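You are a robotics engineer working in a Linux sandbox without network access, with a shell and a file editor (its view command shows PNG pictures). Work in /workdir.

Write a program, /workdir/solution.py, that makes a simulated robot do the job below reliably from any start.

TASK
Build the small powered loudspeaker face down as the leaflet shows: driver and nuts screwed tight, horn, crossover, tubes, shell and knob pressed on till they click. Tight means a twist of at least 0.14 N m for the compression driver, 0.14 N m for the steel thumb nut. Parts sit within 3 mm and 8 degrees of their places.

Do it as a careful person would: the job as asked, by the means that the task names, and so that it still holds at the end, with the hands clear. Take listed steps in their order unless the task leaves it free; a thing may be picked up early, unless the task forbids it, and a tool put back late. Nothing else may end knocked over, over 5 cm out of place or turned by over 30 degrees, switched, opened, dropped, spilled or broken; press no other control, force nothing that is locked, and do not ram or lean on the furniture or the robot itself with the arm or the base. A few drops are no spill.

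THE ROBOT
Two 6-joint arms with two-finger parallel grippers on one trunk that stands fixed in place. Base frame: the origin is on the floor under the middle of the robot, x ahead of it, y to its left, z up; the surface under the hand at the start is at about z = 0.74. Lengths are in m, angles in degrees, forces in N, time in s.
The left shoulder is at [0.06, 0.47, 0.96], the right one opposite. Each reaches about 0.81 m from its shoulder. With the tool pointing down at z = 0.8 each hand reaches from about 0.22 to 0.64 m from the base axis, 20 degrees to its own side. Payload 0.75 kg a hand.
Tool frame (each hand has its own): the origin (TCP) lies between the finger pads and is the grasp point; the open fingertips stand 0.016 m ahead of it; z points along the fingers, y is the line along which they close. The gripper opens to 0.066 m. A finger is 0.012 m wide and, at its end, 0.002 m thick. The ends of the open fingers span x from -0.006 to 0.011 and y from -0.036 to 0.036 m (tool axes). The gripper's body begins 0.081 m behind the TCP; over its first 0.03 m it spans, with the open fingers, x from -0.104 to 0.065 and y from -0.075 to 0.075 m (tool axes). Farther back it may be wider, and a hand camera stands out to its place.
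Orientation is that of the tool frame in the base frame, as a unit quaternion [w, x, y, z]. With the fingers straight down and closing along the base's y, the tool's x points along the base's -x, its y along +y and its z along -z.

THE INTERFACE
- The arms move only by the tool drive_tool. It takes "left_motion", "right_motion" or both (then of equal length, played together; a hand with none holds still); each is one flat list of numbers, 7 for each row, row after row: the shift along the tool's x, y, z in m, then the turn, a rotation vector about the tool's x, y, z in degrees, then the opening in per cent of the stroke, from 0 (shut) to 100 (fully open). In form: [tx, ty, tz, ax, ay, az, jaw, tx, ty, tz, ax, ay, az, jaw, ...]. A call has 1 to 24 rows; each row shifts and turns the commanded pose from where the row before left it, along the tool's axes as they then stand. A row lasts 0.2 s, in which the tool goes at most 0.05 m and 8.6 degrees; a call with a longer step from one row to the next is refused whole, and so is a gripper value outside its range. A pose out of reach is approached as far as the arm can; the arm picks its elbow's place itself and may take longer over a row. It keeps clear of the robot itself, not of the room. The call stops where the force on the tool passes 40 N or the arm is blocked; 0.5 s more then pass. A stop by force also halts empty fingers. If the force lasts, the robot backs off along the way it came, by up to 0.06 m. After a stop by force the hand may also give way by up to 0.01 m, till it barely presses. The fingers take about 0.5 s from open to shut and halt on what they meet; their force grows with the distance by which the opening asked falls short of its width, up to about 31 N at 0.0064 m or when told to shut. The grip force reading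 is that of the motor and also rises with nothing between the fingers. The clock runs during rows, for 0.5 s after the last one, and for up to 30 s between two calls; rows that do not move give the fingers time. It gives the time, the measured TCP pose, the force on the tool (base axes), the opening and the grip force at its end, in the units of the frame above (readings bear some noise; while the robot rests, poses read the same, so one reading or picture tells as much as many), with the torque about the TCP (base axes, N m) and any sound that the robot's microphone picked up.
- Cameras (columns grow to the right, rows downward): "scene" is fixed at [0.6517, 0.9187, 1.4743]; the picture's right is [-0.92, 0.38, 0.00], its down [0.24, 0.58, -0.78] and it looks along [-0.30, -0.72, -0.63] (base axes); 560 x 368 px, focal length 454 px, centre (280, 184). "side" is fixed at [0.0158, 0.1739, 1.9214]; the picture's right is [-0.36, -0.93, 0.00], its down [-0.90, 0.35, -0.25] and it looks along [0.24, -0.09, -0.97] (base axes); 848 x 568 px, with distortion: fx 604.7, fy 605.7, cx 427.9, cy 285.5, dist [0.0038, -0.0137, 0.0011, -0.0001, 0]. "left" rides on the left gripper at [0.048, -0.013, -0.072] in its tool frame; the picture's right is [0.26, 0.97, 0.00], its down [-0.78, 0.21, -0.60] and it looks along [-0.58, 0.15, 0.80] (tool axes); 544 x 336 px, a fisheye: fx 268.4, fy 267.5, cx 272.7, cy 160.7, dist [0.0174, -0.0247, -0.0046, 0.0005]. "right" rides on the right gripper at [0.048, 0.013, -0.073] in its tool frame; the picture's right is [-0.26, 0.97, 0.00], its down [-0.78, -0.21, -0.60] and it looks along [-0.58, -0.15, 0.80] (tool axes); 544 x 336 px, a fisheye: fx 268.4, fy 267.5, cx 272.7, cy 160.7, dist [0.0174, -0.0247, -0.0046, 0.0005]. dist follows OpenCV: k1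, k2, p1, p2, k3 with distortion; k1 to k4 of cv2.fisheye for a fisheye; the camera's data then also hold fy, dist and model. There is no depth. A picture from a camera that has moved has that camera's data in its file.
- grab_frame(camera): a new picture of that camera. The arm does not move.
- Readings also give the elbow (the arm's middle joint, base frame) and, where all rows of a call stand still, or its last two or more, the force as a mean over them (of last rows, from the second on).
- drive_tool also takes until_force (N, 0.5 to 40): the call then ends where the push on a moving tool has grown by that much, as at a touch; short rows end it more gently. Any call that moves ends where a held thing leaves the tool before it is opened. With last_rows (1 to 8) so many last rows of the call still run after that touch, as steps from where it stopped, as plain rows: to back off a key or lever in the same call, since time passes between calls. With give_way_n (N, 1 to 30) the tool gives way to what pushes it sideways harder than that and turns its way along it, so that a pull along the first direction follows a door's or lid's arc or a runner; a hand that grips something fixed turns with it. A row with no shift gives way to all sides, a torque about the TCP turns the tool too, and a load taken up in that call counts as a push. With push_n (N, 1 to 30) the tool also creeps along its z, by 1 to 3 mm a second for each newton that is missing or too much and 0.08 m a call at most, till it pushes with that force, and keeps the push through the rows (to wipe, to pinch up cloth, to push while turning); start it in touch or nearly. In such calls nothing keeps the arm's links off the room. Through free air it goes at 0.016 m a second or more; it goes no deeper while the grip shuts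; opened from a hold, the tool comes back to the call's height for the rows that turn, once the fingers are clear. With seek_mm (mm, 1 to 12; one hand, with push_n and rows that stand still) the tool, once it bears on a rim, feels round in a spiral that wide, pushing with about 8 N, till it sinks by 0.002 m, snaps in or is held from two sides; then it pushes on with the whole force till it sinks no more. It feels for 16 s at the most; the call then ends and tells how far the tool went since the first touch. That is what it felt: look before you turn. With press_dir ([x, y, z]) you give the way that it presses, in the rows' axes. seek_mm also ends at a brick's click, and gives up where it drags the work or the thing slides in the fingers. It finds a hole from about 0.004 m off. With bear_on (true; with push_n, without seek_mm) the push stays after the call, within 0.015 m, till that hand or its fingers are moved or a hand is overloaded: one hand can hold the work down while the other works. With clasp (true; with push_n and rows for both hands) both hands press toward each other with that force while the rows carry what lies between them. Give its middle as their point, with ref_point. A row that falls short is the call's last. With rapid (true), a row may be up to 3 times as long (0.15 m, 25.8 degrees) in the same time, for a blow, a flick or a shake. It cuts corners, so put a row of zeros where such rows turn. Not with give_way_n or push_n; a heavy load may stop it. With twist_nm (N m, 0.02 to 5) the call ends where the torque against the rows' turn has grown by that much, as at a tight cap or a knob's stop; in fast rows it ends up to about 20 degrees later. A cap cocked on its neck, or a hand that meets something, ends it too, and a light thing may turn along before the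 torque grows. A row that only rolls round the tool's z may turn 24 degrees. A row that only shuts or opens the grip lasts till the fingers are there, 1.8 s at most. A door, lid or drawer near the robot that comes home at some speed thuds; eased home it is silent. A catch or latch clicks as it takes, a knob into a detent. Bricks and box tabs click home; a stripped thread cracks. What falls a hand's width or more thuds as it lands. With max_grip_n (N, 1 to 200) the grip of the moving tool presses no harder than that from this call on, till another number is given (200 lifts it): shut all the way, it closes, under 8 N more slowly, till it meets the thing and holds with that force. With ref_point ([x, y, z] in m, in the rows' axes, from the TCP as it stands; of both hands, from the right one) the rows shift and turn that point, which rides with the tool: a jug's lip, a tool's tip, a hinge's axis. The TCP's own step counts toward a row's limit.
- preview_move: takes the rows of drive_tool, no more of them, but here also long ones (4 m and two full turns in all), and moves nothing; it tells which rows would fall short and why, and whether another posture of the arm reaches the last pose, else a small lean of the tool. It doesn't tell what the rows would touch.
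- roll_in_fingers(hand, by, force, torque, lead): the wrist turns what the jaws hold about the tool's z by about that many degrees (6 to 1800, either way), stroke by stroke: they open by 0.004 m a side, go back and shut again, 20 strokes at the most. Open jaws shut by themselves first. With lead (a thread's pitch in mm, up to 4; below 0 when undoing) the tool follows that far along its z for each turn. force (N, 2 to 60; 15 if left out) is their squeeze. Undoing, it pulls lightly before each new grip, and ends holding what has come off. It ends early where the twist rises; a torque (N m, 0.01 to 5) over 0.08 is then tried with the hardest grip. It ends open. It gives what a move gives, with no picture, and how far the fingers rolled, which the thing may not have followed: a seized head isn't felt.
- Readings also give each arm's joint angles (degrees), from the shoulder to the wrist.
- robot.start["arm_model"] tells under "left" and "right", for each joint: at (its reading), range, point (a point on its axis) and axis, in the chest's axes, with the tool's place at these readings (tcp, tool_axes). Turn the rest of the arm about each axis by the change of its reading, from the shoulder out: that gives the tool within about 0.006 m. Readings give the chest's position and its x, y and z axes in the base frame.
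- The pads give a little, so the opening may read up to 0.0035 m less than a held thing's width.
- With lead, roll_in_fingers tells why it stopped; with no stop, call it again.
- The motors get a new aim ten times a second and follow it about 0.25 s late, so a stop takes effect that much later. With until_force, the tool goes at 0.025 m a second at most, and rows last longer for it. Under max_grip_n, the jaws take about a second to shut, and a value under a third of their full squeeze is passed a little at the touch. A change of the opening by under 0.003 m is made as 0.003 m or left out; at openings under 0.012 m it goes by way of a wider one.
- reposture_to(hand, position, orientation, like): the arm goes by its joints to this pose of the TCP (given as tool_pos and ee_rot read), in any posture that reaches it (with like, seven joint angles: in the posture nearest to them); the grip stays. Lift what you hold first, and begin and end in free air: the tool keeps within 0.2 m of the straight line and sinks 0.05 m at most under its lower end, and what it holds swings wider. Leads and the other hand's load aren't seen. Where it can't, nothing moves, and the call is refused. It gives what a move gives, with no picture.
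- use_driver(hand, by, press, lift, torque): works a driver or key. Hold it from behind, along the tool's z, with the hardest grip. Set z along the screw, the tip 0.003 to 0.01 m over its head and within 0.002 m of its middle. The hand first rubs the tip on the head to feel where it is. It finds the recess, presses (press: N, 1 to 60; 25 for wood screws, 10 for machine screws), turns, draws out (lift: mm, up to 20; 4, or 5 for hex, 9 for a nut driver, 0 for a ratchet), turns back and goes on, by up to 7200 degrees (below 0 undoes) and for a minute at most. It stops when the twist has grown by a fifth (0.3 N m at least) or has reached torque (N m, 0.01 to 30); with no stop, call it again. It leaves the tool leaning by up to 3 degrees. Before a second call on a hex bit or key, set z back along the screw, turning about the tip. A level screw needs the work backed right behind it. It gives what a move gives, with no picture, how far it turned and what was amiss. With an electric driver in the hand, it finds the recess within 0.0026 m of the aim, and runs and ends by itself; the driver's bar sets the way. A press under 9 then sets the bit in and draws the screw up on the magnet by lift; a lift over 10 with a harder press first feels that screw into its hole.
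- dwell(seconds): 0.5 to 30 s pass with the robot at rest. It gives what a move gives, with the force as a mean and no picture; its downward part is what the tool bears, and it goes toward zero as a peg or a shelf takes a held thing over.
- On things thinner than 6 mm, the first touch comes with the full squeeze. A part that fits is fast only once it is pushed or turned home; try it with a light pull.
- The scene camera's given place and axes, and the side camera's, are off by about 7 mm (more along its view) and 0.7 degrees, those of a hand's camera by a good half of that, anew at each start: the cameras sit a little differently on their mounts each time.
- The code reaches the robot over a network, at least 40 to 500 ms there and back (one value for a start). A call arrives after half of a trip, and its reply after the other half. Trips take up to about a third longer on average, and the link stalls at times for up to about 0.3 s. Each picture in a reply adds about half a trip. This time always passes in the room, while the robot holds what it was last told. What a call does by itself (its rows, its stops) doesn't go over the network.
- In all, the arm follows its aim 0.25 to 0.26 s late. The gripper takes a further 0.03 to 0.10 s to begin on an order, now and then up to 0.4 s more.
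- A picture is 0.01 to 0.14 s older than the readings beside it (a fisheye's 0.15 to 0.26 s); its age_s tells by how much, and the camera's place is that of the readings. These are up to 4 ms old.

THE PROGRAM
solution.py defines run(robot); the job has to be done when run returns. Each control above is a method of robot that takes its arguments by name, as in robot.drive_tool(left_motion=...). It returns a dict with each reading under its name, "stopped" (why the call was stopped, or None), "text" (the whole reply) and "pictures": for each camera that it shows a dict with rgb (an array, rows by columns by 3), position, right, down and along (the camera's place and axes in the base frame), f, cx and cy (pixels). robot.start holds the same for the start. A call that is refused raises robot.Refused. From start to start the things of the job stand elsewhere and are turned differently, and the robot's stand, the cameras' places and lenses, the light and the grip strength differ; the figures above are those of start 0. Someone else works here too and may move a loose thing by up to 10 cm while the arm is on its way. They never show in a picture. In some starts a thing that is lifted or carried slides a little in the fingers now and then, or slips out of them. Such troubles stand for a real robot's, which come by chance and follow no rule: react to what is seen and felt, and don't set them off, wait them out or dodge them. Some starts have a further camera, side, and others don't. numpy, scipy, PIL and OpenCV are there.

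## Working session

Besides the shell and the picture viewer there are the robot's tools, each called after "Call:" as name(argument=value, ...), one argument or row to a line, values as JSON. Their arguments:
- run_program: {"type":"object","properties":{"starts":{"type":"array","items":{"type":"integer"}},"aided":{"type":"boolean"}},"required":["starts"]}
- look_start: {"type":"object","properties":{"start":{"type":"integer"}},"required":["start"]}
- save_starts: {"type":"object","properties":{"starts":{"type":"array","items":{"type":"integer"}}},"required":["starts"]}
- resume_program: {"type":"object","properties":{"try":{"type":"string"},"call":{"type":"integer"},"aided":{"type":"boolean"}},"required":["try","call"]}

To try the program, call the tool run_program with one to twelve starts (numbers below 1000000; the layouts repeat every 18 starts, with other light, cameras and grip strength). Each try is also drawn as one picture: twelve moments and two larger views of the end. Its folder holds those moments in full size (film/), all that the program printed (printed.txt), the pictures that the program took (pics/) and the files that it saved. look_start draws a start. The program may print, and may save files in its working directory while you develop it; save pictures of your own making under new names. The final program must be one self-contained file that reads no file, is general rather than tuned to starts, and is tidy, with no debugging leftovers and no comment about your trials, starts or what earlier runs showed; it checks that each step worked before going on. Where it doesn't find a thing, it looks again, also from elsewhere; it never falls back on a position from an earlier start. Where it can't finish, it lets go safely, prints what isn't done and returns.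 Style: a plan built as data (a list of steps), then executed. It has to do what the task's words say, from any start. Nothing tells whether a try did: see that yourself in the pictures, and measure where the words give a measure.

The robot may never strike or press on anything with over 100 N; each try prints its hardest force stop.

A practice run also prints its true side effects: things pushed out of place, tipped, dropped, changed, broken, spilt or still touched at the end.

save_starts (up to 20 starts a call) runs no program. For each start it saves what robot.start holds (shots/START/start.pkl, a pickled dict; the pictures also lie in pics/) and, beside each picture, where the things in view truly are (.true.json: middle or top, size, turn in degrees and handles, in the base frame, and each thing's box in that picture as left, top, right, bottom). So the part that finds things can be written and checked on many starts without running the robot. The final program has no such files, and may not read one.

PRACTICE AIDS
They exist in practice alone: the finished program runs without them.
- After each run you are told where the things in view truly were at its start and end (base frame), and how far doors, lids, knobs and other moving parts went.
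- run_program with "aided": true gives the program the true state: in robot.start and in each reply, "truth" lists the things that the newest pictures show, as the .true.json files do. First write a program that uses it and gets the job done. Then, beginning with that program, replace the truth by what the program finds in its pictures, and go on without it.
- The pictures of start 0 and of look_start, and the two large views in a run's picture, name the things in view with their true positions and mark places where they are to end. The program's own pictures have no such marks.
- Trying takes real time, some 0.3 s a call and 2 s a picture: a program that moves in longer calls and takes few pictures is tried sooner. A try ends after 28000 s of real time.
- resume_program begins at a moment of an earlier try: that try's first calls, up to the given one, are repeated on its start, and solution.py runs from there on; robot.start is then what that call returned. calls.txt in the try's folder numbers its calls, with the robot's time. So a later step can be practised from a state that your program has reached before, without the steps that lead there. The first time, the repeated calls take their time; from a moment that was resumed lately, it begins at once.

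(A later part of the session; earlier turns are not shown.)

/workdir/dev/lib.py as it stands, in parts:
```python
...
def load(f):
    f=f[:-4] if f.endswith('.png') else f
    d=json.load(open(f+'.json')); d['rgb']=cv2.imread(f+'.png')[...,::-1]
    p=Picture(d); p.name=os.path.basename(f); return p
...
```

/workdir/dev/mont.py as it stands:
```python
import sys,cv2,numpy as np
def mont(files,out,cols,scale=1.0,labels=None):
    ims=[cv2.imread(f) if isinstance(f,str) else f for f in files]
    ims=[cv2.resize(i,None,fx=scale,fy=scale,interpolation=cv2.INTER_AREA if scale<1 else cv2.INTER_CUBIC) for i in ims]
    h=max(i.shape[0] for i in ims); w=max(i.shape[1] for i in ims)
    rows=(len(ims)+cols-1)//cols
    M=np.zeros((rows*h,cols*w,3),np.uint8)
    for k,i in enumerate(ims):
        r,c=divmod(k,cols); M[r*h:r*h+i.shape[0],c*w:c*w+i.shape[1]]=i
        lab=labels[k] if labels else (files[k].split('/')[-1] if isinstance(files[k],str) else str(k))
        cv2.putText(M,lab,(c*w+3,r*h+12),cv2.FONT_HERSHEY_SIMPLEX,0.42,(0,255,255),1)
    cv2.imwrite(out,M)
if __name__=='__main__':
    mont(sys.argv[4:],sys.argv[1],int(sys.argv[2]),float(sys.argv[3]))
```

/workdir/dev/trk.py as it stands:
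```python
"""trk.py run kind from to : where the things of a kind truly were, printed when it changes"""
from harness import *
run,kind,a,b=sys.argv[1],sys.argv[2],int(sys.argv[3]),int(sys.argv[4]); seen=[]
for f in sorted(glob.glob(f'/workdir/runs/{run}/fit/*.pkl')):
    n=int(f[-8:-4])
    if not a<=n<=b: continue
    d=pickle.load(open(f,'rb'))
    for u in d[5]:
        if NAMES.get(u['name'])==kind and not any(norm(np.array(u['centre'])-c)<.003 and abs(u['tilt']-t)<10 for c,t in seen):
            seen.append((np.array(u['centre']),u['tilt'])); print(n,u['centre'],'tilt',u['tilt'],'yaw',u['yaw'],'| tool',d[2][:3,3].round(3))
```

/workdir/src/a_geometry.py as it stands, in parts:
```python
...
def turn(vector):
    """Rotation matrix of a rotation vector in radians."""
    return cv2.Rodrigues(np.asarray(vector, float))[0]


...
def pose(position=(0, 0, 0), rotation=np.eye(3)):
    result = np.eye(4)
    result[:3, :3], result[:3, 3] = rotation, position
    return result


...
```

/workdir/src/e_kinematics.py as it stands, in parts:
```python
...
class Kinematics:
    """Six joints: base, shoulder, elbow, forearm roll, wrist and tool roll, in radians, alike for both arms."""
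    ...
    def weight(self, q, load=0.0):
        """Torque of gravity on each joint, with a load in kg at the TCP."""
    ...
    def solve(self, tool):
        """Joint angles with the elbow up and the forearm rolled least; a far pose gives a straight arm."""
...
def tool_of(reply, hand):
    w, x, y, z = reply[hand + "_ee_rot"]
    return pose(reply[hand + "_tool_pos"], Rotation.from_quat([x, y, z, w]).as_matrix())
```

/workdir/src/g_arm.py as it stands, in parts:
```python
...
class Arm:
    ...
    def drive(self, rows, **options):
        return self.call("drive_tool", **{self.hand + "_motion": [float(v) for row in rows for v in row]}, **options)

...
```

```bash
cd /workdir/runs; f(){ sed 's/drive_tool //; s/_motion//; s/; the commanded.*//' | cut -c1-210; }; grep -v "^  #\|^  rolled\|^  aligned\|^let_go\|^  candidate\|^  pushed\|CHECKP\|^  entered\|^  inspect" 024_start108/log.txt | f | sed -n 15,110p
```

```text
SURVEY baf3/0 she6/-0 amp4/0 woo4/-0 cro3/0 hor3/-0 dri3 tub2 tub2 nut2 nut2 nut4 nut4 kno3 []
restation woofer
carry Leg(right woofer tilt 8 from (502.0,-161.2,740.0) yaw 81.8 tilt 0.0 to (565.0,-210.0,740.0) yaw -45.0 tilt 0.0 cost 0.3 last=False)
lay right (565.0,-210.0,740.0) yaw -45.0 tilt 0.0
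carry Leg(right horn tilt 0 from (289.8,2.4,740.1) yaw 93.8 tilt 0.0 to (295.0,-495.0,740.0) yaw 45.0 tilt 0.0 cost 0.1 last=False)
lay right (295.0,-495.0,740.0) yaw 45.0 tilt 0.0
carry Leg(right nut tilt 0 from (325.1,-99.2,740.0) yaw -0.0 tilt 0.0 to (355.0,-255.0,740.0) yaw 15.0 tilt 0.0 cost 0.0 last=False)
lay right (355.0,-255.0,740.0) yaw 15.0 tilt 0.0
drag Leg(left baffle tilt 0 from (442.4,81.8,739.9) yaw -89.8 tilt 0.1 to (370.4,6.8,739.9) yaw -79.8 tilt 0.1 cost 0.1 last=True)
fit woofer
carry Leg(right woofer tilt 24 from (564.1,-209.0,740.0) yaw -44.3 tilt 0.0 to (364.6,81.6,759.9) yaw 11.0 tilt 0.1 cost 2.6 last=True)
seat right woofer (-68.0,-0.0,20.0) yaw 90.0 tilt 0.0
fit first woofer nut
carry Leg(left nut tilt 48 from (614.5,51.7,740.1) yaw -0.0 tilt 0.0 to (303.9,117.8,763.6) yaw -123.4 tilt 0.1 cost 15.3 last=True)
seat left first woofer nut (-118.0,-50.0,24.0) yaw -45.0 tilt 0.0
screw first woofer nut
fit second woofer nut
carry Leg(left nut tilt 8 from (234.0,340.1,740.0) yaw -0.0 tilt 0.0 to (423.5,39.6,763.8) yaw -18.5 tilt 0.1 cost 0.5 last=True)
seat left second woofer nut (-18.0,50.0,24.0) yaw 60.0 tilt 0.0
screw second woofer nut
TROUBLE second woofer nut the nut is not where it was
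release 
take_stock _
struck off baffle 0.09
struck off tube 0.04
found baffle (472.7,15.9,740.0) yaw 23.8 tilt 0.0
found tube (402.0,-255.5,753.3) yaw 99.5 tilt 90.0
fit second woofer nut
screw second woofer nut
fit crossover
carry Leg(right crossover tilt 24 from (233.0,-354.1,740.0) yaw 18.0 tilt 0.0 to (265.0,0.0,740.0) yaw 30.0 tilt 0.0 cost 3.6 last=False)
lay right (265.0,0.0,740.0) yaw 30.0 tilt 0.0
carry Leg(left crossover tilt 16 from (270.7,5.9,740.0) yaw 30.0 tilt 0.0 to (492.3,27.4,765.3) yaw -155.7 tilt 0.1 cost 3.0 last=True)
seat left crossover (24.0,0.0,25.2) yaw 180.0 tilt 0.0
press_on crossover
fit horn
carry Leg(right horn tilt 0 from (295.0,-494.9,740.2) yaw 44.8 tilt 0.0 to (250.0,30.0,740.0) yaw 0.0 tilt 0.0 cost 0.1 last=False)
lay right (250.0,30.0,740.0) yaw 0.0 tilt 0.0
TROUBLE horn the horn slipped out of the fingers
release 
take_stock _
found horn (258.1,26.6,740.0) yaw 178.1 tilt 0.0
fit horn
carry Leg(left horn tilt 24 from (258.2,26.4,740.0) yaw 178.1 tilt 0.0 to (550.9,53.3,760.1) yaw -155.9 tilt 0.1 cost 4.0 last=True)
seat left horn (88.0,0.0,20.0) yaw 180.0 tilt 0.0
fit compression driver
carry Leg(right driver tilt 48 from (278.1,-226.7,739.4) yaw -0.0 tilt 0.0 to (551.2,53.4,796.1) yaw 39.1 tilt 0.1 cost 9.4 last=True)
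TROUBLE compression driver the driver slipped out of the fingers
release 
take_stock _
found driver (277.5,-220.9,740.0) yaw -0.0 tilt 0.0
  rests driver [  70.  -81. -135. -110. -115. -104.  -89.  -93.  -88. -108. -110. -107. -107. -104.  -94.  -76.   38.   70.]
fit compression driver
carry Leg(right driver tilt 48 from (277.6,-220.9,739.9) yaw -0.0 tilt 0.0 to (551.2,53.2,796.3) yaw 39.2 tilt 0.1 cost 9.6 last=True)
seat right compression driver (0.0,0.0,36.0) yaw -165.0 tilt 0.0
screw compression driver
restation compression driver
drag Leg(left baffle tilt 0 from (472.6,18.1,740.0) yaw 24.2 tilt 0.1 to (388.6,48.1,740.0) yaw 24.2 tilt 0.1 cost 0.2 last=True)
TROUBLE compression driver the hand has no room to turn the driver
release 
take_stock _
fit compression driver
screw compression driver
fit first port tube
carry Leg(right tube tilt 50 from (259.3,-117.9,753.2) yaw 135.8 tilt 90.0 to (235.0,-75.0,740.0) yaw -15.0 tilt 0.0 cost 7.5 last=False)
lay right (235.0,-75.0,740.0) yaw -15.0 tilt 0.0
carry Leg(left tube tilt 8 from (233.7,-76.0,740.0) yaw -15.0 tilt 0.0 to (463.1,155.2,759.9) yaw 86.1 tilt 0.0 cost 0.7 last=True)
seat left first port tube (100.0,64.0,20.0) yaw 60.0 tilt 0.0
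fit second port tube
carry Leg(right tube tilt 50 from (401.7,-255.8,753.3) yaw 99.3 tilt 90.0 to (519.3,40.5,760.0) yaw -108.8 tilt 0.1 cost 8.5 last=True)
seat right second port tube (100.0,-64.0,20.0) yaw -135.0 tilt 0.0
press_on second port tube
TROUBLE second port tube the tube does not click
release 
take_stock _
fit second port tube
carry Leg(right tube tilt 48 from (519.3,40.0,815.3) yaw -8.4 tilt 180.0 to (446.2,-216.2,753.3) yaw 120.0 tilt 90.0 cost 7.0 last=False)
lay right (446.2,-216.2,753.3) yaw 120.0 tilt 90.0
carry Leg(right tube tilt 42 from (448.3,-216.7,753.3) yaw 120.5 tilt 90.0 to (519.1,40.0,760.0) yaw -108.9 tilt 0.1 cost 9.5 last=True)
seat right second port tube (100.0,-64.0,20.0) yaw -135.0 tilt 0.0
fit rear shell
carry Leg(left nut tilt 16 from (226.5,106.5,740.1) yaw 0.0 tilt 0.0 to (355.0,210.0,740.0) yaw 105.0 tilt 0.0 cost 3.8 last=False)
lay left (355.0,210.0,740.0) yaw 105.0 tilt 0.0
carry Leg(left shell tilt 0 from (437.1,446.6,740.4) yaw 119.7 tilt 0.1 to (400.4,52.4,759.9) yaw 25.8 tilt 0.1 cost 0.3 last=True)
seat left rear shell (0.0,0.0,20.0) yaw 0.0 tilt 0.0
press_on rear shell
fit amplifier plate
carry Leg(right amplifier tilt 24 from (431.5,-380.8,740.3) yaw 11.0 tilt 0.2 to (400.8,52.2,841.8) yaw 25.7 tilt 0.1 cost 4.6 last=True)
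seat right amplifier plate (0.0,-0.0,82.0) yaw 0.0 tilt 0.0
fit first plate nut
carry Leg(right nut tilt 8 from (353.0,-252.8,740.1) yaw 15.0 tilt 0.0 to (330.4,18.4,856.3) yaw -169.0 tilt 0.4 cost 0.4 last=True)
seat right first plate nut (-77.0,-0.0,97.0) yaw 165.0 tilt 0.0
screw first plate nut
fit second plate nut
carry Leg(left nut tilt 16 from (355.1,209.3,740.0) yaw 105.0 tilt 0.0 to (469.8,90.3,856.7) yaw 114.3 tilt 0.1 cost 1.4 last=True)
seat left second plate nut (77.0,0.0,97.0) yaw 90.0 tilt 0.0
```

```bash
cd /workdir/runs; f(){ sed 's/drive_tool //; s/_motion//; s/; the commanded.*//' | cut -c1-250; }; n=$(grep -n 'TROUBLE second woofer nut' 024_start108/log.txt | head -1 | cut -d: -f1); sed -n "$((n-28)),$((n+22))p" 024_start108/log.txt | f; cd ../dev;  python3 trk.py 024_start108 tube 0 700;  python3 trk.py 024_start108 baffle 0 700
```

```text
  #319 t=553.1 {'left': 2} pos=[0.4215, 0.0404, 0.7952] F=[2.2, -4.2, -1.6] M=[-0.01, 0.04, 0.02] w=0.029 g=0.1  
  #320 t=554.1 {'left': 2} pos=[0.4202, 0.0405, 0.7928] F=[1.5, -1.4, 0.5] M=[0.04, 0.04, 0.03] w=0.029 g=0.0  
  #321 t=555.3 {'left': 1, 'max_grip_n': 17} pos=[0.4195, 0.0427, 0.7902] F=[0.2, 0.5, 1.2] M=[0.03, 0.03, -0.02] w=0.0187 g=15.9  
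  #322 t=561.6 {'left': 20, 'twist_nm': 0.09} pos=[0.4184, 0.0423, 0.7893] F=[-2.1, 2.7, 4.5] M=[-0.03, -0.03, 0.04] w=0.0187 g=16.2  
  rolled 319 Progress(turned=638.0239211879705, careful=0, proofs=0) [ 0.1  0.2  3.8  0.3 -0.1  0. ]
  #323 t=562.6 {'left': 1, 'max_grip_n': 200} pos=[0.4194, 0.0413, 0.7892] F=[-1.1, -0.4, 0.8] M=[0.02, 0.02, 0.02] w=0.0288 g=0.0  
  #324 t=566.4 {'left': 16} pos=[0.418, 0.0426, 0.7867] F=[-1.8, 1.8, 0.4] M=[-0.02, -0.01, -0.02] w=0.0288 g=0.0  
  #325 look left 0.3s baff:0.69/536[1,3,-0,-0d] woof:0.78/397[2,2,-1,-0d] nut:0.75/71[2,2,1] shel:0.79/10[3,6,0,-0d]
  #326 t=567.8 {'left': 2} pos=[0.4216, 0.0413, 0.7949] F=[3.1, -4.5, -1.3] M=[-0.04, 0.02, -0.02] w=0.0288 g=0.1  
  #327 t=568.8 {'left': 2} pos=[0.4199, 0.0415, 0.7918] F=[0.5, -0.6, 1.2] M=[0.05, 0.03, 0.01] w=0.0288 g=0.1  
  #328 t=570.0 {'left': 1, 'max_grip_n': 17} pos=[0.4196, 0.0424, 0.7911] F=[-0.9, -0.6, 1.7] M=[0.0, -0.11, -0.01] w=0.0187 g=15.2  
  #329 t=575.0 {'left': 20, 'twist_nm': 0.09} pos=[0.4191, 0.0421, 0.7901] F=[1.4, -1.0, 7.4] M=[0.02, 0.01, 0.05] w=0.0187 g=15.4  
  rolled 319 Progress(turned=956.6861956290511, careful=0, proofs=0) [ 0.1  0.2  3.1  0.2 -0.1  0. ]
  #330 t=576.0 {'left': 1, 'max_grip_n': 200} pos=[0.419, 0.0423, 0.7896] F=[0.4, -1.5, 1.2] M=[0.0, 0.05, 0.02] w=0.0288 g=0.0  
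  #331 t=579.7 {'left': 16} pos=[0.4166, 0.0436, 0.7881] F=[-0.3, 0.8, 0.5] M=[0.05, 0.0, -0.02] w=0.0288 g=0.0  
  #332 look left 0.3s baff:0.69/526[1,2,-0,-0d] woof:0.77/402[1,2,-1,0d] nut:0.74/71[1,3,0] shel:0.83/13[3,6,0,-0d]
  #333 t=581.2 {'left': 2} pos=[0.4233, 0.0392, 0.7977] F=[2.2, -3.0, -1.1] M=[0.0, 0.03, -0.02] w=0.0288 g=0.1  
  #334 t=582.4 {'left': 3} pos=[0.4168, 0.0443, 0.7864] F=[-2.5, 1.6, 0.7] M=[0.0, -0.05, -0.01] w=0.0288 g=0.0  
  #335 t=583.4 {'left': 2} pos=[0.4201, 0.0405, 0.7911] F=[-0.3, 0.8, -2.0] M=[-0.04, -0.03, 0.0] w=0.0288 g=0.0  
  #336 t=584.5 {'left': 1, 'max_grip_n': 17} pos=[0.421, 0.0391, 0.7928] F=[1.7, -2.8, -0.8] M=[-0.04, 0.03, 0.03] w=0.0187 g=15.9  
  #337 t=590.3 {'left': 20, 'twist_nm': 0.09} pos=[0.421, 0.0416, 0.7929] F=[0.1, -1.0, -1.3] M=[-0.03, 0.06, 0.05] w=0.0187 g=16.0  
  rolled 319 Progress(turned=1275.4802876285273, careful=0, proofs=0) [ 0.1  0.2  2.4  0.3 -0.1  0. ]
  #338 t=591.3 {'left': 1, 'max_grip_n': 200} pos=[0.4223, 0.04, 0.7947] F=[1.5, -2.6, -1.9] M=[0.0, 0.04, 0.07] w=0.0286 g=0.1  
  #339 t=595.1 {'left': 16} pos=[0.4188, 0.0359, 0.7975] F=[0.4, -1.5, -0.2] M=[0.01, 0.16, -0.54] w=0.0286 g=0.0  
  #340 look left 1.0s baff:0.05/482[-95,-0,-0,-102d] woof:0.09/367[-47,94,-1,-12d] nut:0.05/71[-13,-10,0] shel:0.84/14[3,6,0,-0d]
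  #341 t=598.2 {'left': 7} pos=[0.418, 0.0394, 0.8227] F=[-0.5, 0.0, -1.1] M=[-0.03, -0.04, -0.02] w=0.0286 g=0.0  
  #342 t=599.6 {'left': 4} pos=[0.4207, 0.0436, 0.8593] F=[0.4, 0.6, -2.3] M=[-0.02, -0.03, -0.02] w=0.0286 g=0.1  
  #343 look left 0.8s baff:0.04/350[-94,-0,-0,-102d] woof:0.09/292[-46,93,-1,-12d] nut:0.14/37[-13,-11,0] shel:0.98/18[2,6,0,-0d] tube:0.32/34[2,2,0] knob:0.73/27[2,2,0]
TROUBLE second woofer nut the nut is not where it was
release 
  #344 t=602.1 {'left': 5} pos=[0.4218, 0.0427, 0.8894] F=[1.0, 0.2, -1.1] M=[-0.03, 0.0, 0.01] w=0.0286 g=0.2  
  #345 t=603.5 {'left': 4} pos=[0.4221, 0.0422, 0.922] F=[-0.7, 0.6, -0.9] M=[0.0, 0.0, -0.01] w=0.0286 g=0.1  
take_stock _
  #346 t=609.0 {'left': 24} pos=[0.3646, 0.0464, 0.9558] F=[2.7, -2.5, -0.8] M=[-0.01, 0.02, 0.04] w=0.0657 g=0.0  
  #347 t=609.8 {'left': 1} pos=[0.3632, 0.0463, 0.956] F=[1.5, -2.0, 0.0] M=[-0.02, 0.02, 0.01] w=0.0657 g=0.1  
  #348 look left 0.2s baff:0.08/412[-94,-0,-0,-102d] woof:0.11/221[-46,93,-1,-12d] nut:0.22/20[-13,-11,0] shel:0.79/158[2,6,0,-0d] driv:0.60/21[2,1,-0] tube:0.04/49[-27,43,0] nut:0.81/20[3,1,0]
  #349 t=614.2 {'left': 17} pos=[0.4491, 0.0744, 0.9186] F=[-3.5, 1.8, -0.2] M=[-0.02, 0.02, -0.05] w=0.0657 g=0.1  
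  #350 look left 0.6s baff:0.05/343[-94,-0,-0,-102d] woof:0.14/308[-46,93,-1,-12d] nut:0.08/21[-13,-11,0] nut:0.05/21[78,14,24] shel:0.92/60[2,6,0,-0d] nut:0.80/22[2,1,0]
  #351 t=618.6 {'left': 15} pos=[0.3266, 0.4343, 1.0374] F=[0.9, -1.8, 1.0] M=[-0.04, -0.01, 0.04] w=0.0657 g=0.1  
  #352 t=622.6 {'right': 17} pos=[0.3722, -0.023, 0.8852] F=[-1.9, -2.9, 0.1] M=[-0.06, 0.04, -0.01] w=0.0659 g=0.0  
  #353 look right 0.7s baff:0.03/493[-94,-0,-0,-102d] woof:0.04/334[-46,93,-1,-12d] nut:0.17/29[-13,-11,0] nut:0.01/32[78,14,24] shel:0.86/99[2,6,0,-0d] nut:0.70/20[2,1,0] knob:0.61/17[2,2,0]
struck off baffle 0.09
struck off tube 0.04
  candidate baffle 0.73 0.77 (472.7,15.9,740.0) yaw 23.8 tilt 0.0
  candidate baffle 0.33 0.35 (473.1,16.1,740.0) yaw -156.2 tilt 0.0
  candidate baffle 0.58 0.58 (348.5,-39.0,740.0) yaw -156.2 tilt 0.0
  candidate baffle 0.27 0.21 (358.6,-34.6,740.0) yaw 23.7 tilt 0.0
found baffle (472.7,15.9,740.0) yaw 23.8 tilt 0.0
  candidate tube 0.57 0.3 (383.5,-161.5,740.0) yaw -0.0 tilt 0.0
  #354 t=639.2 {'right': 16} pos=[0.3291, -0.4411, 1.0398] F=[-0.8, 0.5, -1.4] M=[0.03, -0.02, -0.04] w=0.0659 g=0.1  
  #355 t=642.8 {'left': 15} pos=[0.3854, 0.034, 0.9546] F=[-2.8, 3.5, -0.8] M=[-0.03, -0.03, -0.07] w=0.0657 g=0.1  
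0 [0.364, -0.188, 0.753] tilt 90 yaw 53.0 | tool [ 0.334 -0.114  0.975]
0 [0.238, -0.1, 0.753] tilt 90 yaw 46.0 | tool [ 0.334 -0.114  0.975]
340 [0.394, -0.23, 0.753] tilt 90 yaw 9.0 | tool [0.421 0.036 0.798]
0 [0.44, 0.08, 0.759] tilt 0 yaw -90.0 | tool [ 0.334 -0.114  0.975]
127 [0.375, 0.013, 0.759] tilt 0 yaw -79.0 | tool [0.283 0.009 0.823]
245 [0.377, 0.01, 0.759] tilt 0 yaw -79.0 | tool [0.307 0.118 0.788]
340 [0.471, 0.014, 0.759] tilt 0 yaw 24.0 | tool [0.421 0.036 0.798]
445 [0.468, 0.015, 0.759] tilt 0 yaw 24.0 | tool [0.434 0.057 0.791]
673 [0.399, 0.051, 0.759] tilt 0 yaw 26.0 | tool [0.364 0.134 0.821]
```

```bash
cd /workdir/dev; cat ../src/e_kinematics.py; cat > fr.py <<'E'
from harness import *
def calls(run):
    with open(f'/workdir/runs/{run}/calls.pkl','rb') as f:
        while True:
            try: c=pickle.load(f)
            except EOFError: return
            if c[1]!='grab_frame': yield c
out={}
for s in range(100,112):
    run=f'024_start{s}'; st=pickle.load(open(f'/workdir/runs/{run}/start.pkl','rb'))
    K={h:Kinematics(st['arm_model'][h],np.array(st['chest position'])) for h in('left','right')}
    cmd={h:None for h in K}; q={h:K[h].solve(tool_of(st,h)) for h in K}; rec=[]
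    for n,name,kw,r,loads in calls(run):
        h=kw.get('hand') or ('left' if 'left_motion' in kw else 'right'); qn=K[h].solve(tool_of(r,h))
        if name!='drive_tool' or 'push_n' in kw: cmd[h]=None
        elif r['stopped']: cmd[h]=tool_of(r,h)
        elif cmd[h] is not None:
            rows=np.array(kw[h+'_motion']).reshape(-1,7); c0=K[h].solve(cmd[h])
            for w in rows: cmd[h]=cmd[h]@pose(w[:3],turn(np.radians(w[3:6])))
            ld,push=loads[h=='right']; c1=K[h].solve(cmd[h]); tau=K[h].weight(qn,ld)
            kind='move' if np.abs(rows[:,:5]).max()>0 else 'roll' if np.abs(rows[:,5]).max()>0 else 'grip'
            rec.append((n,h,kind,c1-c0,qn-q[h],c1-qn,tau,ld,push,r[h+'_finger_force'],len(rows)))
        q[h]=qn
    out[s]=rec; print(s,len(rec))
pickle.dump(out,open('/tmp/fr.pkl','wb'))
E
time python3 fr.py
```

```text
# ---------------------------------------------------------------- kinematics

DOWN = np.diag([-1.0, 1.0, -1.0])
TURNING = (0, 1, 3, 4, 5, 6)
REACH, SHOULDER_LIFT = 0.597, 12.6


class Kinematics:
    """Six joints: base, shoulder, elbow, forearm roll, wrist and tool roll, in radians, alike for both arms."""

    def __init__(self, model, chest):
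        points, at = np.array(model["point"]), np.radians(model["at"])
        self.shoulder = points[1] + chest
        self.signs = np.array([1, 1, 1, 1, 1, 1.0])
        self.signs[[0, 3, 5]] = np.sign(model["axis"][0][2])
        upper = points[3] - points[1]
        self.upper, self.fore = norm(upper), norm(points[5] - points[3])
        self.hand = norm(model["tcp"] - points[5])
        self.crook = np.arcsin(upper @ about("z", np.degrees(at[0] * self.signs[0]))[:, 0] / self.upper) - at[1]
        self.limits = np.sort(np.radians(model["range"])[list(TURNING)] * self.signs[:, None], 1)

    def chain(self, q):
        """The tool's pose, and a point and the axis of each joint."""
        links = ((0, 0, 0), self.upper * np.array([np.sin(self.crook), 0, np.cos(self.crook)]), (0, 0, self.fore),
                 (0, 0, 0), (0, 0, self.hand), (0, 0, 0))
        rotation, position, points, axes = np.eye(3), self.shoulder, [], []
        for angle, axis, link in zip(q, np.eye(3)[[2, 1, 1, 2, 1, 2]], links):
            points.append(position)
            axes.append(rotation @ axis)
            rotation = rotation @ turn(axis * angle)
            position = position + rotation @ link
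        return pose(position, rotation), np.array(points), np.array(axes)

    def forward(self, q):
        return self.chain(q)[0]

    def weight(self, q, load=0.0):
        """Torque of gravity on each joint, with a load in kg at the TCP."""
        tool, points, axes = self.chain(q)
        masses = np.array([0.8, 0.75, 0.8, load])
        centres = np.array([(points[1] + points[2]) / 2, (points[2] + points[4]) / 2,
                            0.55 * points[4] + 0.45 * tool[:3, 3], tool[:3, 3]])
        borne = masses * (np.arange(6)[:, None] <= (1, 2, 4, 5))
        arms = borne @ centres - borne.sum(1)[:, None] * points
        return 9.81 * (axes[:, 1] * arms[:, 0] - axes[:, 0] * arms[:, 1])

    def wrist(self, tool):
        """From the shoulder to the wrist."""
        return tool[..., :3, 3] - self.hand * tool[..., :3, 2] - self.shoulder

    def stretch(self, tool):
        return np.linalg.norm(self.wrist(tool), axis=-1)

    def within(self, tool):
        """The pose, drawn level toward the shoulder as far as it is out of reach."""
        x, y, z = self.wrist(tool)
        spare = min(np.sqrt(REACH ** 2 - z * z) / np.hypot(x, y) - 1, 0)
        return pose((spare * x, spare * y, 0)) @ tool

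    def solve(self, tool):
        """Joint angles with the elbow up and the forearm rolled least; a far pose gives a straight arm."""
        x, y, z = np.moveaxis(self.wrist(tool), -1, 0)
        base = np.arctan2(y, x)
        cosine = (x * x + y * y + z * z - self.upper ** 2 - self.fore ** 2) / (2 * self.upper * self.fore)
        bend = np.arccos(np.clip(cosine, -1, 1))
        lean = np.arctan2(np.hypot(x, y), z) - np.arctan2(np.sin(bend), self.upper / self.fore + np.cos(bend))
        across = np.stack([-np.sin(base), np.cos(base), 0 * base], -1)
        pitch = lean + bend
        along = np.stack([np.cos(base) * np.sin(pitch), np.sin(base) * np.sin(pitch), np.cos(pitch)], -1)
        rest = np.stack([np.cross(across, along), across, along], -2) @ tool[..., :3, :3]
        side = np.where(rest[..., 0, 2] >= 0, 1.0, -1.0)
        return np.stack([base, lean - self.crook, bend + self.crook,
                         np.arctan2(side * rest[..., 1, 2], side * rest[..., 0, 2]),
                         side * np.arccos(np.clip(rest[..., 2, 2], -1, 1)),
                         np.arctan2(side * rest[..., 2, 1], -side * rest[..., 2, 0])], -1)

    def burden(self, tool, q, load):
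        """Torque of gravity on the shoulder at many poses."""
        outward = np.stack([np.cos(q[..., 0]), np.sin(q[..., 0]), 0 * q[..., 0]], -1)
        wrist, tip = ((point * outward).sum(-1) for point in (self.wrist(tool), tool[..., :3, 3] - self.shoulder))
        return 9.81 * (0.775 * self.upper * np.sin(q[..., 1] + self.crook) + 0.815 * wrist + (0.36 + load) * tip)

    def strain(self, tool, load=0.0):
        """How awkward tool poses are; infinite where they are beyond the arm or near a limit or a singular posture."""
        q, stretch = self.solve(tool), self.stretch(tool)
        margin = np.degrees(np.minimum(q - self.limits[:, 0], self.limits[:, 1] - q).min(-1))
        twist, bend = np.degrees(np.abs(q[..., 3])), np.degrees(q[..., 4])
        lean = np.degrees(np.arccos(np.clip(-tool[..., 2, 2], -1, 1)))
        cost = (np.maximum(stretch - 0.55, 0) / 0.025) ** 2 + (lean / 30) ** 2 + (twist / 45) ** 2
        cost = cost + (np.maximum(30 - bend, 0) / 15) ** 2 + (np.maximum(20 - margin, 0) / 12) ** 2
        wrist, spare = self.wrist(tool), SHOULDER_LIFT - self.burden(tool, q, load)
        able = (wrist[..., 0] > 0.03) & (np.hypot(wrist[..., 0], wrist[..., 1]) > 0.13) & (stretch < REACH)
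        able &= (spare > 0) & (margin > 7) & (twist < 80) & (bend > 10)
        return np.where(able, cost + (np.maximum(0.7 - spare, 0) / 0.3) ** 2, np.inf)


def tool_of(reply, hand):
    w, x, y, z = reply[hand + "_ee_rot"]
    return pose(reply[hand + "_tool_pos"], Rotation.from_quat([x, y, z, w]).as_matrix())


100 222
101 378
102 481
103 264
104 325
105 312
106 842
107 493
108 583
109 307
110 528
111 365
real	0m12.806s
user	0m5.724s
sys	0m2.375s
```

```bash
cd /workdir/dev; cat > fr2.py <<'E'
from harness import *
np.set_printoptions(linewidth=200,precision=2,suppress=True)
out=pickle.load(open('/tmp/fr.pkl','rb'))
for s,rec in out.items():
  for hand in('left','right'):
    row=[]
    for j in range(3):
        A=[];b=[]
        for n,h,kind,dc,dq,e,tau,ld,push,g,nr in rec:
            if h==hand and kind=='move' and not push and abs(dq[j])>np.radians(.15) and nr<8 and abs(e[j])<.08:
                band=FRICTION[j]+LOAD_FRICTION[j]*abs(tau[j]); A.append([np.sign(dq[j])*band,np.radians(1)]); b.append(e[j]+SOFTNESS[j]*tau[j])
        if len(b)>10:
            A=np.array(A);b=np.array(b); x=np.linalg.lstsq(A,b,rcond=None)[0]; row.append(f"{x[0]:.2f} off {x[1]:+.2f} sd {np.degrees(np.std(b-A@x)):.2f} n{len(b)}")
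    print(s,hand[0],' | '.join(row))
for n,h,kind,dc,dq,e,tau,ld,push,g,nr in out[108]:
    if 315<n<341: print(n,kind,nr,'dc',np.degrees(dc[:5]),'dq',np.degrees(dq[:5]),'way',((e+SOFTNESS*tau)/(FRICTION+LOAD_FRICTION*abs(tau)))[:5])
E
python3 fr2.py
```

```text
100 l 0.91 off -0.05 sd 0.15 n13 | 0.98 off +1.04 sd 0.28 n55 | 0.64 off +0.53 sd 0.38 n53
100 r 0.92 off +1.32 sd 0.41 n21 | 0.37 off +0.58 sd 0.43 n29
101 l 0.93 off -0.05 sd 0.10 n26 | 0.97 off +1.04 sd 0.27 n84 | 0.75 off +0.53 sd 0.38 n88
101 r 1.56 off +0.13 sd 0.21 n11 | 0.97 off +1.24 sd 0.13 n35 | 0.52 off +0.29 sd 0.39 n38
102 l 1.13 off +0.02 sd 0.12 n16 | 1.07 off +0.95 sd 0.63 n35 | 0.84 off +0.62 sd 0.86 n43
102 r 0.86 off +0.08 sd 0.18 n42 | 0.95 off +1.05 sd 0.38 n120 | 1.02 off +0.46 sd 0.43 n125
103 l 0.99 off +1.05 sd 0.34 n54 | 0.65 off +0.52 sd 0.41 n56
103 r 1.08 off +0.08 sd 0.14 n15 | 0.93 off +1.11 sd 0.27 n42 | 0.86 off +0.34 sd 0.41 n42
104 l 0.98 off +0.08 sd 0.18 n16 | 1.00 off +1.01 sd 0.30 n85 | 1.00 off +0.43 sd 0.43 n90
104 r 0.81 off +1.27 sd 0.37 n33 | 0.56 off +0.40 sd 0.49 n39
105 l 0.86 off +1.11 sd 0.41 n22 | 0.56 off +0.42 sd 0.26 n16
105 r 0.97 off -0.03 sd 0.17 n24 | 0.94 off +0.97 sd 0.48 n92 | 0.91 off +0.45 sd 0.67 n91
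106 l 1.21 off -0.03 sd 0.17 n59 | 0.97 off +0.84 sd 0.29 n134 | 0.82 off +0.47 sd 0.30 n154
106 r 0.99 off +0.08 sd 0.10 n14 | 0.92 off +0.87 sd 0.27 n47 | 1.19 off +0.82 sd 0.43 n41
107 l 1.10 off +0.06 sd 0.15 n13 | 0.98 off +0.93 sd 0.29 n27 | 1.16 off +0.24 sd 0.32 n26
107 r 1.69 off +0.09 sd 0.20 n27 | 0.90 off +1.03 sd 0.37 n91 | 1.17 off +0.30 sd 0.50 n85
108 l 0.77 off -0.01 sd 0.20 n57 | 0.97 off +1.13 sd 0.40 n165 | 0.71 off +0.22 sd 0.83 n156
108 r 1.27 off +0.00 sd 0.14 n17 | 0.85 off +0.86 sd 0.25 n27 | 1.01 off +0.29 sd 0.31 n25
109 l 1.25 off -0.11 sd 0.10 n24 | 0.99 off +0.99 sd 0.41 n72 | 0.62 off +0.48 sd 0.55 n73
109 r 1.18 off +0.20 sd 0.18 n13 | 0.91 off +1.04 sd 0.41 n31 | 0.56 off +0.50 sd 0.36 n39
110 l 0.82 off -0.00 sd 0.12 n59 | 1.02 off +0.94 sd 0.24 n109 | 1.14 off +0.35 sd 0.33 n105
110 r 0.79 off +0.98 sd 0.40 n64 | 0.98 off +0.71 sd 0.46 n58
111 l 1.28 off +0.09 sd 0.21 n25 | 1.01 off +1.13 sd 0.32 n98 | 0.75 off +0.08 sd 0.64 n111
111 r 0.85 off +1.30 sd 0.32 n33 | 0.48 off +0.25 sd 0.36 n34
316 roll 16 dc [0. 0. 0. 0. 0.] dq [-0.1  -0.12  0.03 -0.03 -0.34] way [-1.12  0.25  2.16  0.92 -2.46]
318 move 2 dc [ 0.29  1.86 -0.3   0.36  0.02] dq [ 0.02  0.41  0.    0.02 -0.08] way [-0.02  1.97  1.37  3.7  -0.51]
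319 move 2 dc [ 0.01 -1.89  0.    0.09  0.14] dq [ 0.02 -0.52  0.1   0.28 -0.1 ] way [-0.05  0.36  1.13  2.19  4.21]
320 move 2 dc [ 0.01  1.96  0.01 -0.43  0.13] dq [ 0.03  0.32 -0.13 -0.36  0.2 ] way [-0.12  2.31  1.49  1.64  2.67]
321 grip 1 dc [0. 0. 0. 0. 0.] dq [0.06 0.14 0.25 0.11 0.12] way [-0.36  2.14  0.84  0.75  0.22]
322 roll 20 dc [0. 0. 0. 0. 0.] dq [-0.09  0.31 -0.43 -0.07  0.5 ] way [ 0.    1.77  1.96  1.31 -9.51]
323 grip 1 dc [0. 0. 0. 0. 0.] dq [ 0.05  0.17 -0.32 -0.12 -0.07] way [-0.21  1.57  2.78  2.32 -8.1 ]
324 roll 16 dc [0. 0. 0. 0. 0.] dq [-0.01 -0.01  0.54 -0.04 -0.25] way [-0.18  1.58  1.39  2.65 -3.31]
326 move 2 dc [-0.04 -2.49  0.92  0.51 -0.72] dq [-0.01 -1.04  0.37  0.6  -0.64] way [-0.3  -0.13  2.8   1.88 -4.71]
327 move 2 dc [-0.01  1.91  0.21 -0.59  0.04] dq [-0.02  0.1   0.44 -0.3  -0.37] way [-0.25  2.02  2.21 -0.41  3.51]
328 grip 1 dc [0. 0. 0. 0. 0.] dq [ 0.1   0.01  0.12 -0.18  0.07] way [-0.66  2.    1.9   1.07  2.09]
329 roll 20 dc [0. 0. 0. 0. 0.] dq [-0.12  0.31 -0.41  0.19  0.37] way [-0.16  1.64  2.95 -0.48 -5.29]
330 grip 1 dc [0. 0. 0. 0. 0.] dq [ 0.06  0.03  0.06 -0.17 -0.04] way [-0.42  1.61  2.81  0.89 -4.52]
331 roll 16 dc [0. 0. 0. 0. 0.] dq [-0.05  0.06  0.2  -0.14  0.38] way [ -0.21   1.54   2.28   1.99 -11.93]
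333 move 2 dc [-0.03 -2.05 -0.3   0.56 -0.69] dq [ 0.05 -0.92 -0.15  0.5  -1.23] way [-0.53  0.2   1.87  2.49 -1.  ]
334 move 3 dc [-0.29  2.25  0.63 -0.45  0.69] dq [-0.02  0.96  0.39 -0.4   0.93] way [-1.67  1.72  2.48  2.07 -5.99]
335 move 2 dc [ 0.19 -2.08 -0.98  0.43 -0.43] dq [-0.04 -0.28 -0.41  0.11 -0.59] way [-0.73 -0.41  0.98  4.65 -2.72]
336 grip 1 dc [0. 0. 0. 0. 0.] dq [-0.02 -0.05 -0.24 -0.02 -0.07] way [-0.66 -0.35  1.6   4.83 -1.24]
337 roll 20 dc [0. 0. 0. 0. 0.] dq [ 0.08 -0.16  0.29  0.27  0.24] way [-0.98 -0.16  0.86  2.6  -6.18]
338 grip 1 dc [0. 0. 0. 0. 0.] dq [-0.04 -0.07 -0.22  0.08 -0.21] way [-0.83 -0.07  1.43  1.93 -1.98]
339 roll 16 dc [0. 0. 0. 0. 0.] dq [-0.59 -0.29  0.    0.15 -0.03] way [ 1.63  0.27  1.42  0.75 -1.31]
```

```bash
cd /workdir; python3 dev/mont.py view/a.png 2 1.3 runs/024_start108/fit/0332_left.jpg runs/024_start108/fit/0340_left.jpg runs/024_start108/fit/0343_left.jpg runs/024_start108/fit/0348_left.jpg; cat src/c_parts.py src/k_plan.py
```

```text
# ---------------------------------------------------------------- parts

SIDES = (-1, 1)


def rail(back, foot, crest, length, top):
    """A ridge on the baffle along y; its upright face is at x = back."""
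    return np.array([(back + i * width, j * length / 2, z) for width, z in ((foot, 20), (crest, top))
                     for i, j in ((0, -1), (1, -1), (1, 1), (0, 1))])


def baffle_shape():
    shape = Shape().box("black", 0, 0, 290, 190, 0, 6.5).box("wood", 0, 0, 290, 190, 6.5, 20)
    shape.spot("black", -68, 0, 52, 20).box("black", 88, 0, 45.8, 65.8, 20, 20.1, edges=BOX_EDGES[4:8])
    for quarter in range(4):
        rim, seat = ((rail(134.6, 4.7, 0.8, 140, 27.9), rail(34.4, -3.6, -2, 60, 26.8)),
                     (rail(84.6, 4.7, 0.8, 240, 27.9), rail(44.4, -3.6, -2, 44, 26.8)))[quarter % 2]
        spin = about("z", 90 * quarter).T
        shape.hull("wood", rim @ spin).hull("black", seat @ spin + (88, 0, 0))
    for k in SIDES:
        shape.cone("steel", -68 + k * 50, k * 50, 1.9, 20, 38).cone("white", -68 + k * 50, -k * 50, 1.9, 20, 32)
        shape.cone("white", 24, k * 47, 5, 20, 25.2).cone("white", 24, k * 47, 1.7, 25.2, 33.5)
        shape.cone("black", 100, k * 64, 10.2, 20, 26.6)
    return shape


def woofer_shape():
    shape = Shape().box("plate", 0, 0, 120, 120, 0, 4.2).cone("black", 0, 0, 50.9, 4.2, 32, 20)
    shape.cone("brass", 0, 0, 25, 32, 35.8).cone("black", 0, 0, 27, 35.8, 51.8).cone("brass", 0, 0, 25, 51.8, 55.8)
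    strut = np.array([(r + d, y, z) for r, z in ((55.2, 4.2), (24.2, 35.6))
                      for d, y in ((-3, -6), (0, -6), (0, 6), (-3, 6))])
    for quarter in range(4):
        shape.hull("plate", strut @ about("z", 90 * quarter).T, [(1, 5), (2, 6), (1, 2)])
        shape.spot("steel", *(about("z", 90 * quarter) @ (50, 50, 0))[:2], 3.2, 4.2)
    return shape


def amplifier_shape():
    shape = Shape().box("plate", 0, 0, 176, 120, 11, 15).box("blue", -18, 0, 44, 80, 15, 33)
    shape.box("black", 0, 0, 110, 80, 0, 11, edges=())
    shape.cone("steel", 36.3, 26.3, 3, 15, 25.7).spot("steel", 36.3, 26.3, 5.9, 15).spot("black", 36.5, -28, 12.4, 15)
    for k in SIDES:
        shape.spot("steel", k * 77, 0, 3.2, 15)
    return shape


def horn_shape():
    shape = Shape().box("grey", 0, 0, 60, 80, 0, 3).box("grey", 0, 0, 52, 72, 3, 21.8, (22, 22))
    shape.cone("black", 0, 0, 15, 21.8, 36).cone("brass", 0, 0, 12.4, 36, 43.3)
    return shape.cone("brass", 0, 0, 12.4, 43.3, 44.9, 8.9).spot("black", 0, 0, 8.8, 45)


def crossover_shape():
    shape = Shape().box("green", 0, 0, 30, 110, 0, 1.7).cone("copper", 0, 0, 11.6, 1.7, 19)
    shape.cone("green", 0, 0, 13.1, 19, 20)
    for k in SIDES:
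        shape.box("yellow", 0, k * 27.2, 21.6, 10.8, 1.7, 13.4).spot("steel", 0, k * 47, 2.3, 1.7)
    return shape


def shell_shape():
    shape = Shape().box("orange", 171.5, 0, 9, 104, 51, 68)
    for k in SIDES:
        shape.box("shell", k * 105, 0, 80, 190, 88.5, 93).box("shell", 0, k * 72.5, 130, 45, 88.5, 93)
        shape.box("shell", 0, k * 92.5, 290, 5, 0, 88.5).box("shell", k * 142.5, 0, 5, 180, 0, 88.5)
        shape.cone("steel", k * 77, 0, 1.7, 93, 110).box("orange", 156, k * 46.5, 22, 11, 51, 68)
    return shape


SHAPES = {
    "baffle": baffle_shape(), "woofer": woofer_shape(), "amplifier": amplifier_shape(), "horn": horn_shape(),
    "crossover": crossover_shape(), "shell": shell_shape(),
    "driver": Shape().cone("steel", 0, 0, 24.4, 0, 11.6).cone("grey", 0, 0, 26, 11.6, 22.8).cone(
        "steel", 0, 0, 24.7, 22.8, 28),
    "nut": Shape().cone("steel", 0, 0, 7.5, 0, 12).cone("steel", 0, 0, 10.5, 12, 22).spot("bore", 0, 0, 2.6, 22),
    "knob": Shape().cone("yellow", 0, 0, 11, 0, 17).spot("bore", 0, 0, 3.3, 0),
    "tube": Shape().cone("red", 0, 0, 13.3, 0, 55).spot("black", 0, 0, 10.9, 0).spot("black", 0, 0, 10.7, 55),
}
FINGER_TIP = [(-19.6, 5, -35), (18.5, 5, -35), (18.5, 24.1, -35), (-19.6, 24.1, -35),
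              (-1.6, 0.1, 16), (8.5, 0.1, 16), (8.5, 1.7, 16), (-1.6, 1.7, 16)]
FINGER_ROOT = [(-32, 8, -66), (30, 8, -66), (30, 40, -66), (-32, 40, -66), *FINGER_TIP[:4]]
FINGER = Shape().hull("finger", FINGER_TIP, BOX_EDGES[4:]).hull("finger", FINGER_ROOT, [])
MIRROR = np.diag([1.0, -1.0, 1.0, 1.0])
# ---------------------------------------------------------------- the plan

@dataclass(frozen=True)
class Thread:
    """A screwed joint: the twist asked for in N m, its length in mm and about how many turns that takes."""
    twist: float
    length: float
    turns: float


@dataclass(frozen=True)
class Click:
    """A pressed joint: it is pushed in the grip if that can do it, else with the fingertips round these points."""
    points: tuple
    rim: float = 0.0
    in_grip: bool = True


@dataclass(frozen=True)
class Step:
    """A part goes to a site on another part, in mm; it first meets that part when it is rise above the site."""
    name: str
    kind: str
    base: str
    site: tuple
    rise: float
    thread: Thread = None
    click: Click = None

    def local(self):
        return pose(np.array(self.site) * MM)

    def nominal(self):
        """The site in the baffle's frame."""
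        below = [step for step in PLAN if step.kind == self.base]
        return below[0].nominal() @ self.local() if below else self.local()


NUT_THREAD = Thread(twist=0.14, length=5.3, turns=6.2)
TUBE_CLICK = Click(((0, 0, 55),), rim=12)
PLAN = [
    Step("woofer", "woofer", "baffle", (-68, 0, 20), 18),
    Step("first woofer nut", "nut", "baffle", (-118, -50, 24), 14, NUT_THREAD),
    Step("second woofer nut", "nut", "baffle", (-18, 50, 24), 14, NUT_THREAD),
    Step("crossover", "crossover", "baffle", (24, 0, 25.2), 8.3, click=Click(((0, 0, 20),))),
    Step("horn", "horn", "baffle", (88, 0, 20), 7, click=Click(((0, 0, 45),), rim=10)),
    Step("compression driver", "driver", "horn", (0, 0, 36), 9, Thread(twist=0.14, length=4, turns=3)),
    Step("first port tube", "tube", "baffle", (100, 64, 20), 7, click=TUBE_CLICK),
    Step("second port tube", "tube", "baffle", (100, -64, 20), 7, click=TUBE_CLICK),
    Step("rear shell", "shell", "baffle", (0, 0, 20), 8, click=Click(((-72, 20, 93), (72, -20, 93)), in_grip=False)),
    Step("amplifier plate", "amplifier", "shell", (0, 0, 82), 17),
    Step("first plate nut", "nut", "shell", (-77, 0, 97), 13, NUT_THREAD),
    Step("second plate nut", "nut", "shell", (77, 0, 97), 13, NUT_THREAD),
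    Step("volume knob", "knob", "amplifier", (36.3, 26.3, 16.3), 9.5, click=Click(((0, 0, 17),))),
]
```

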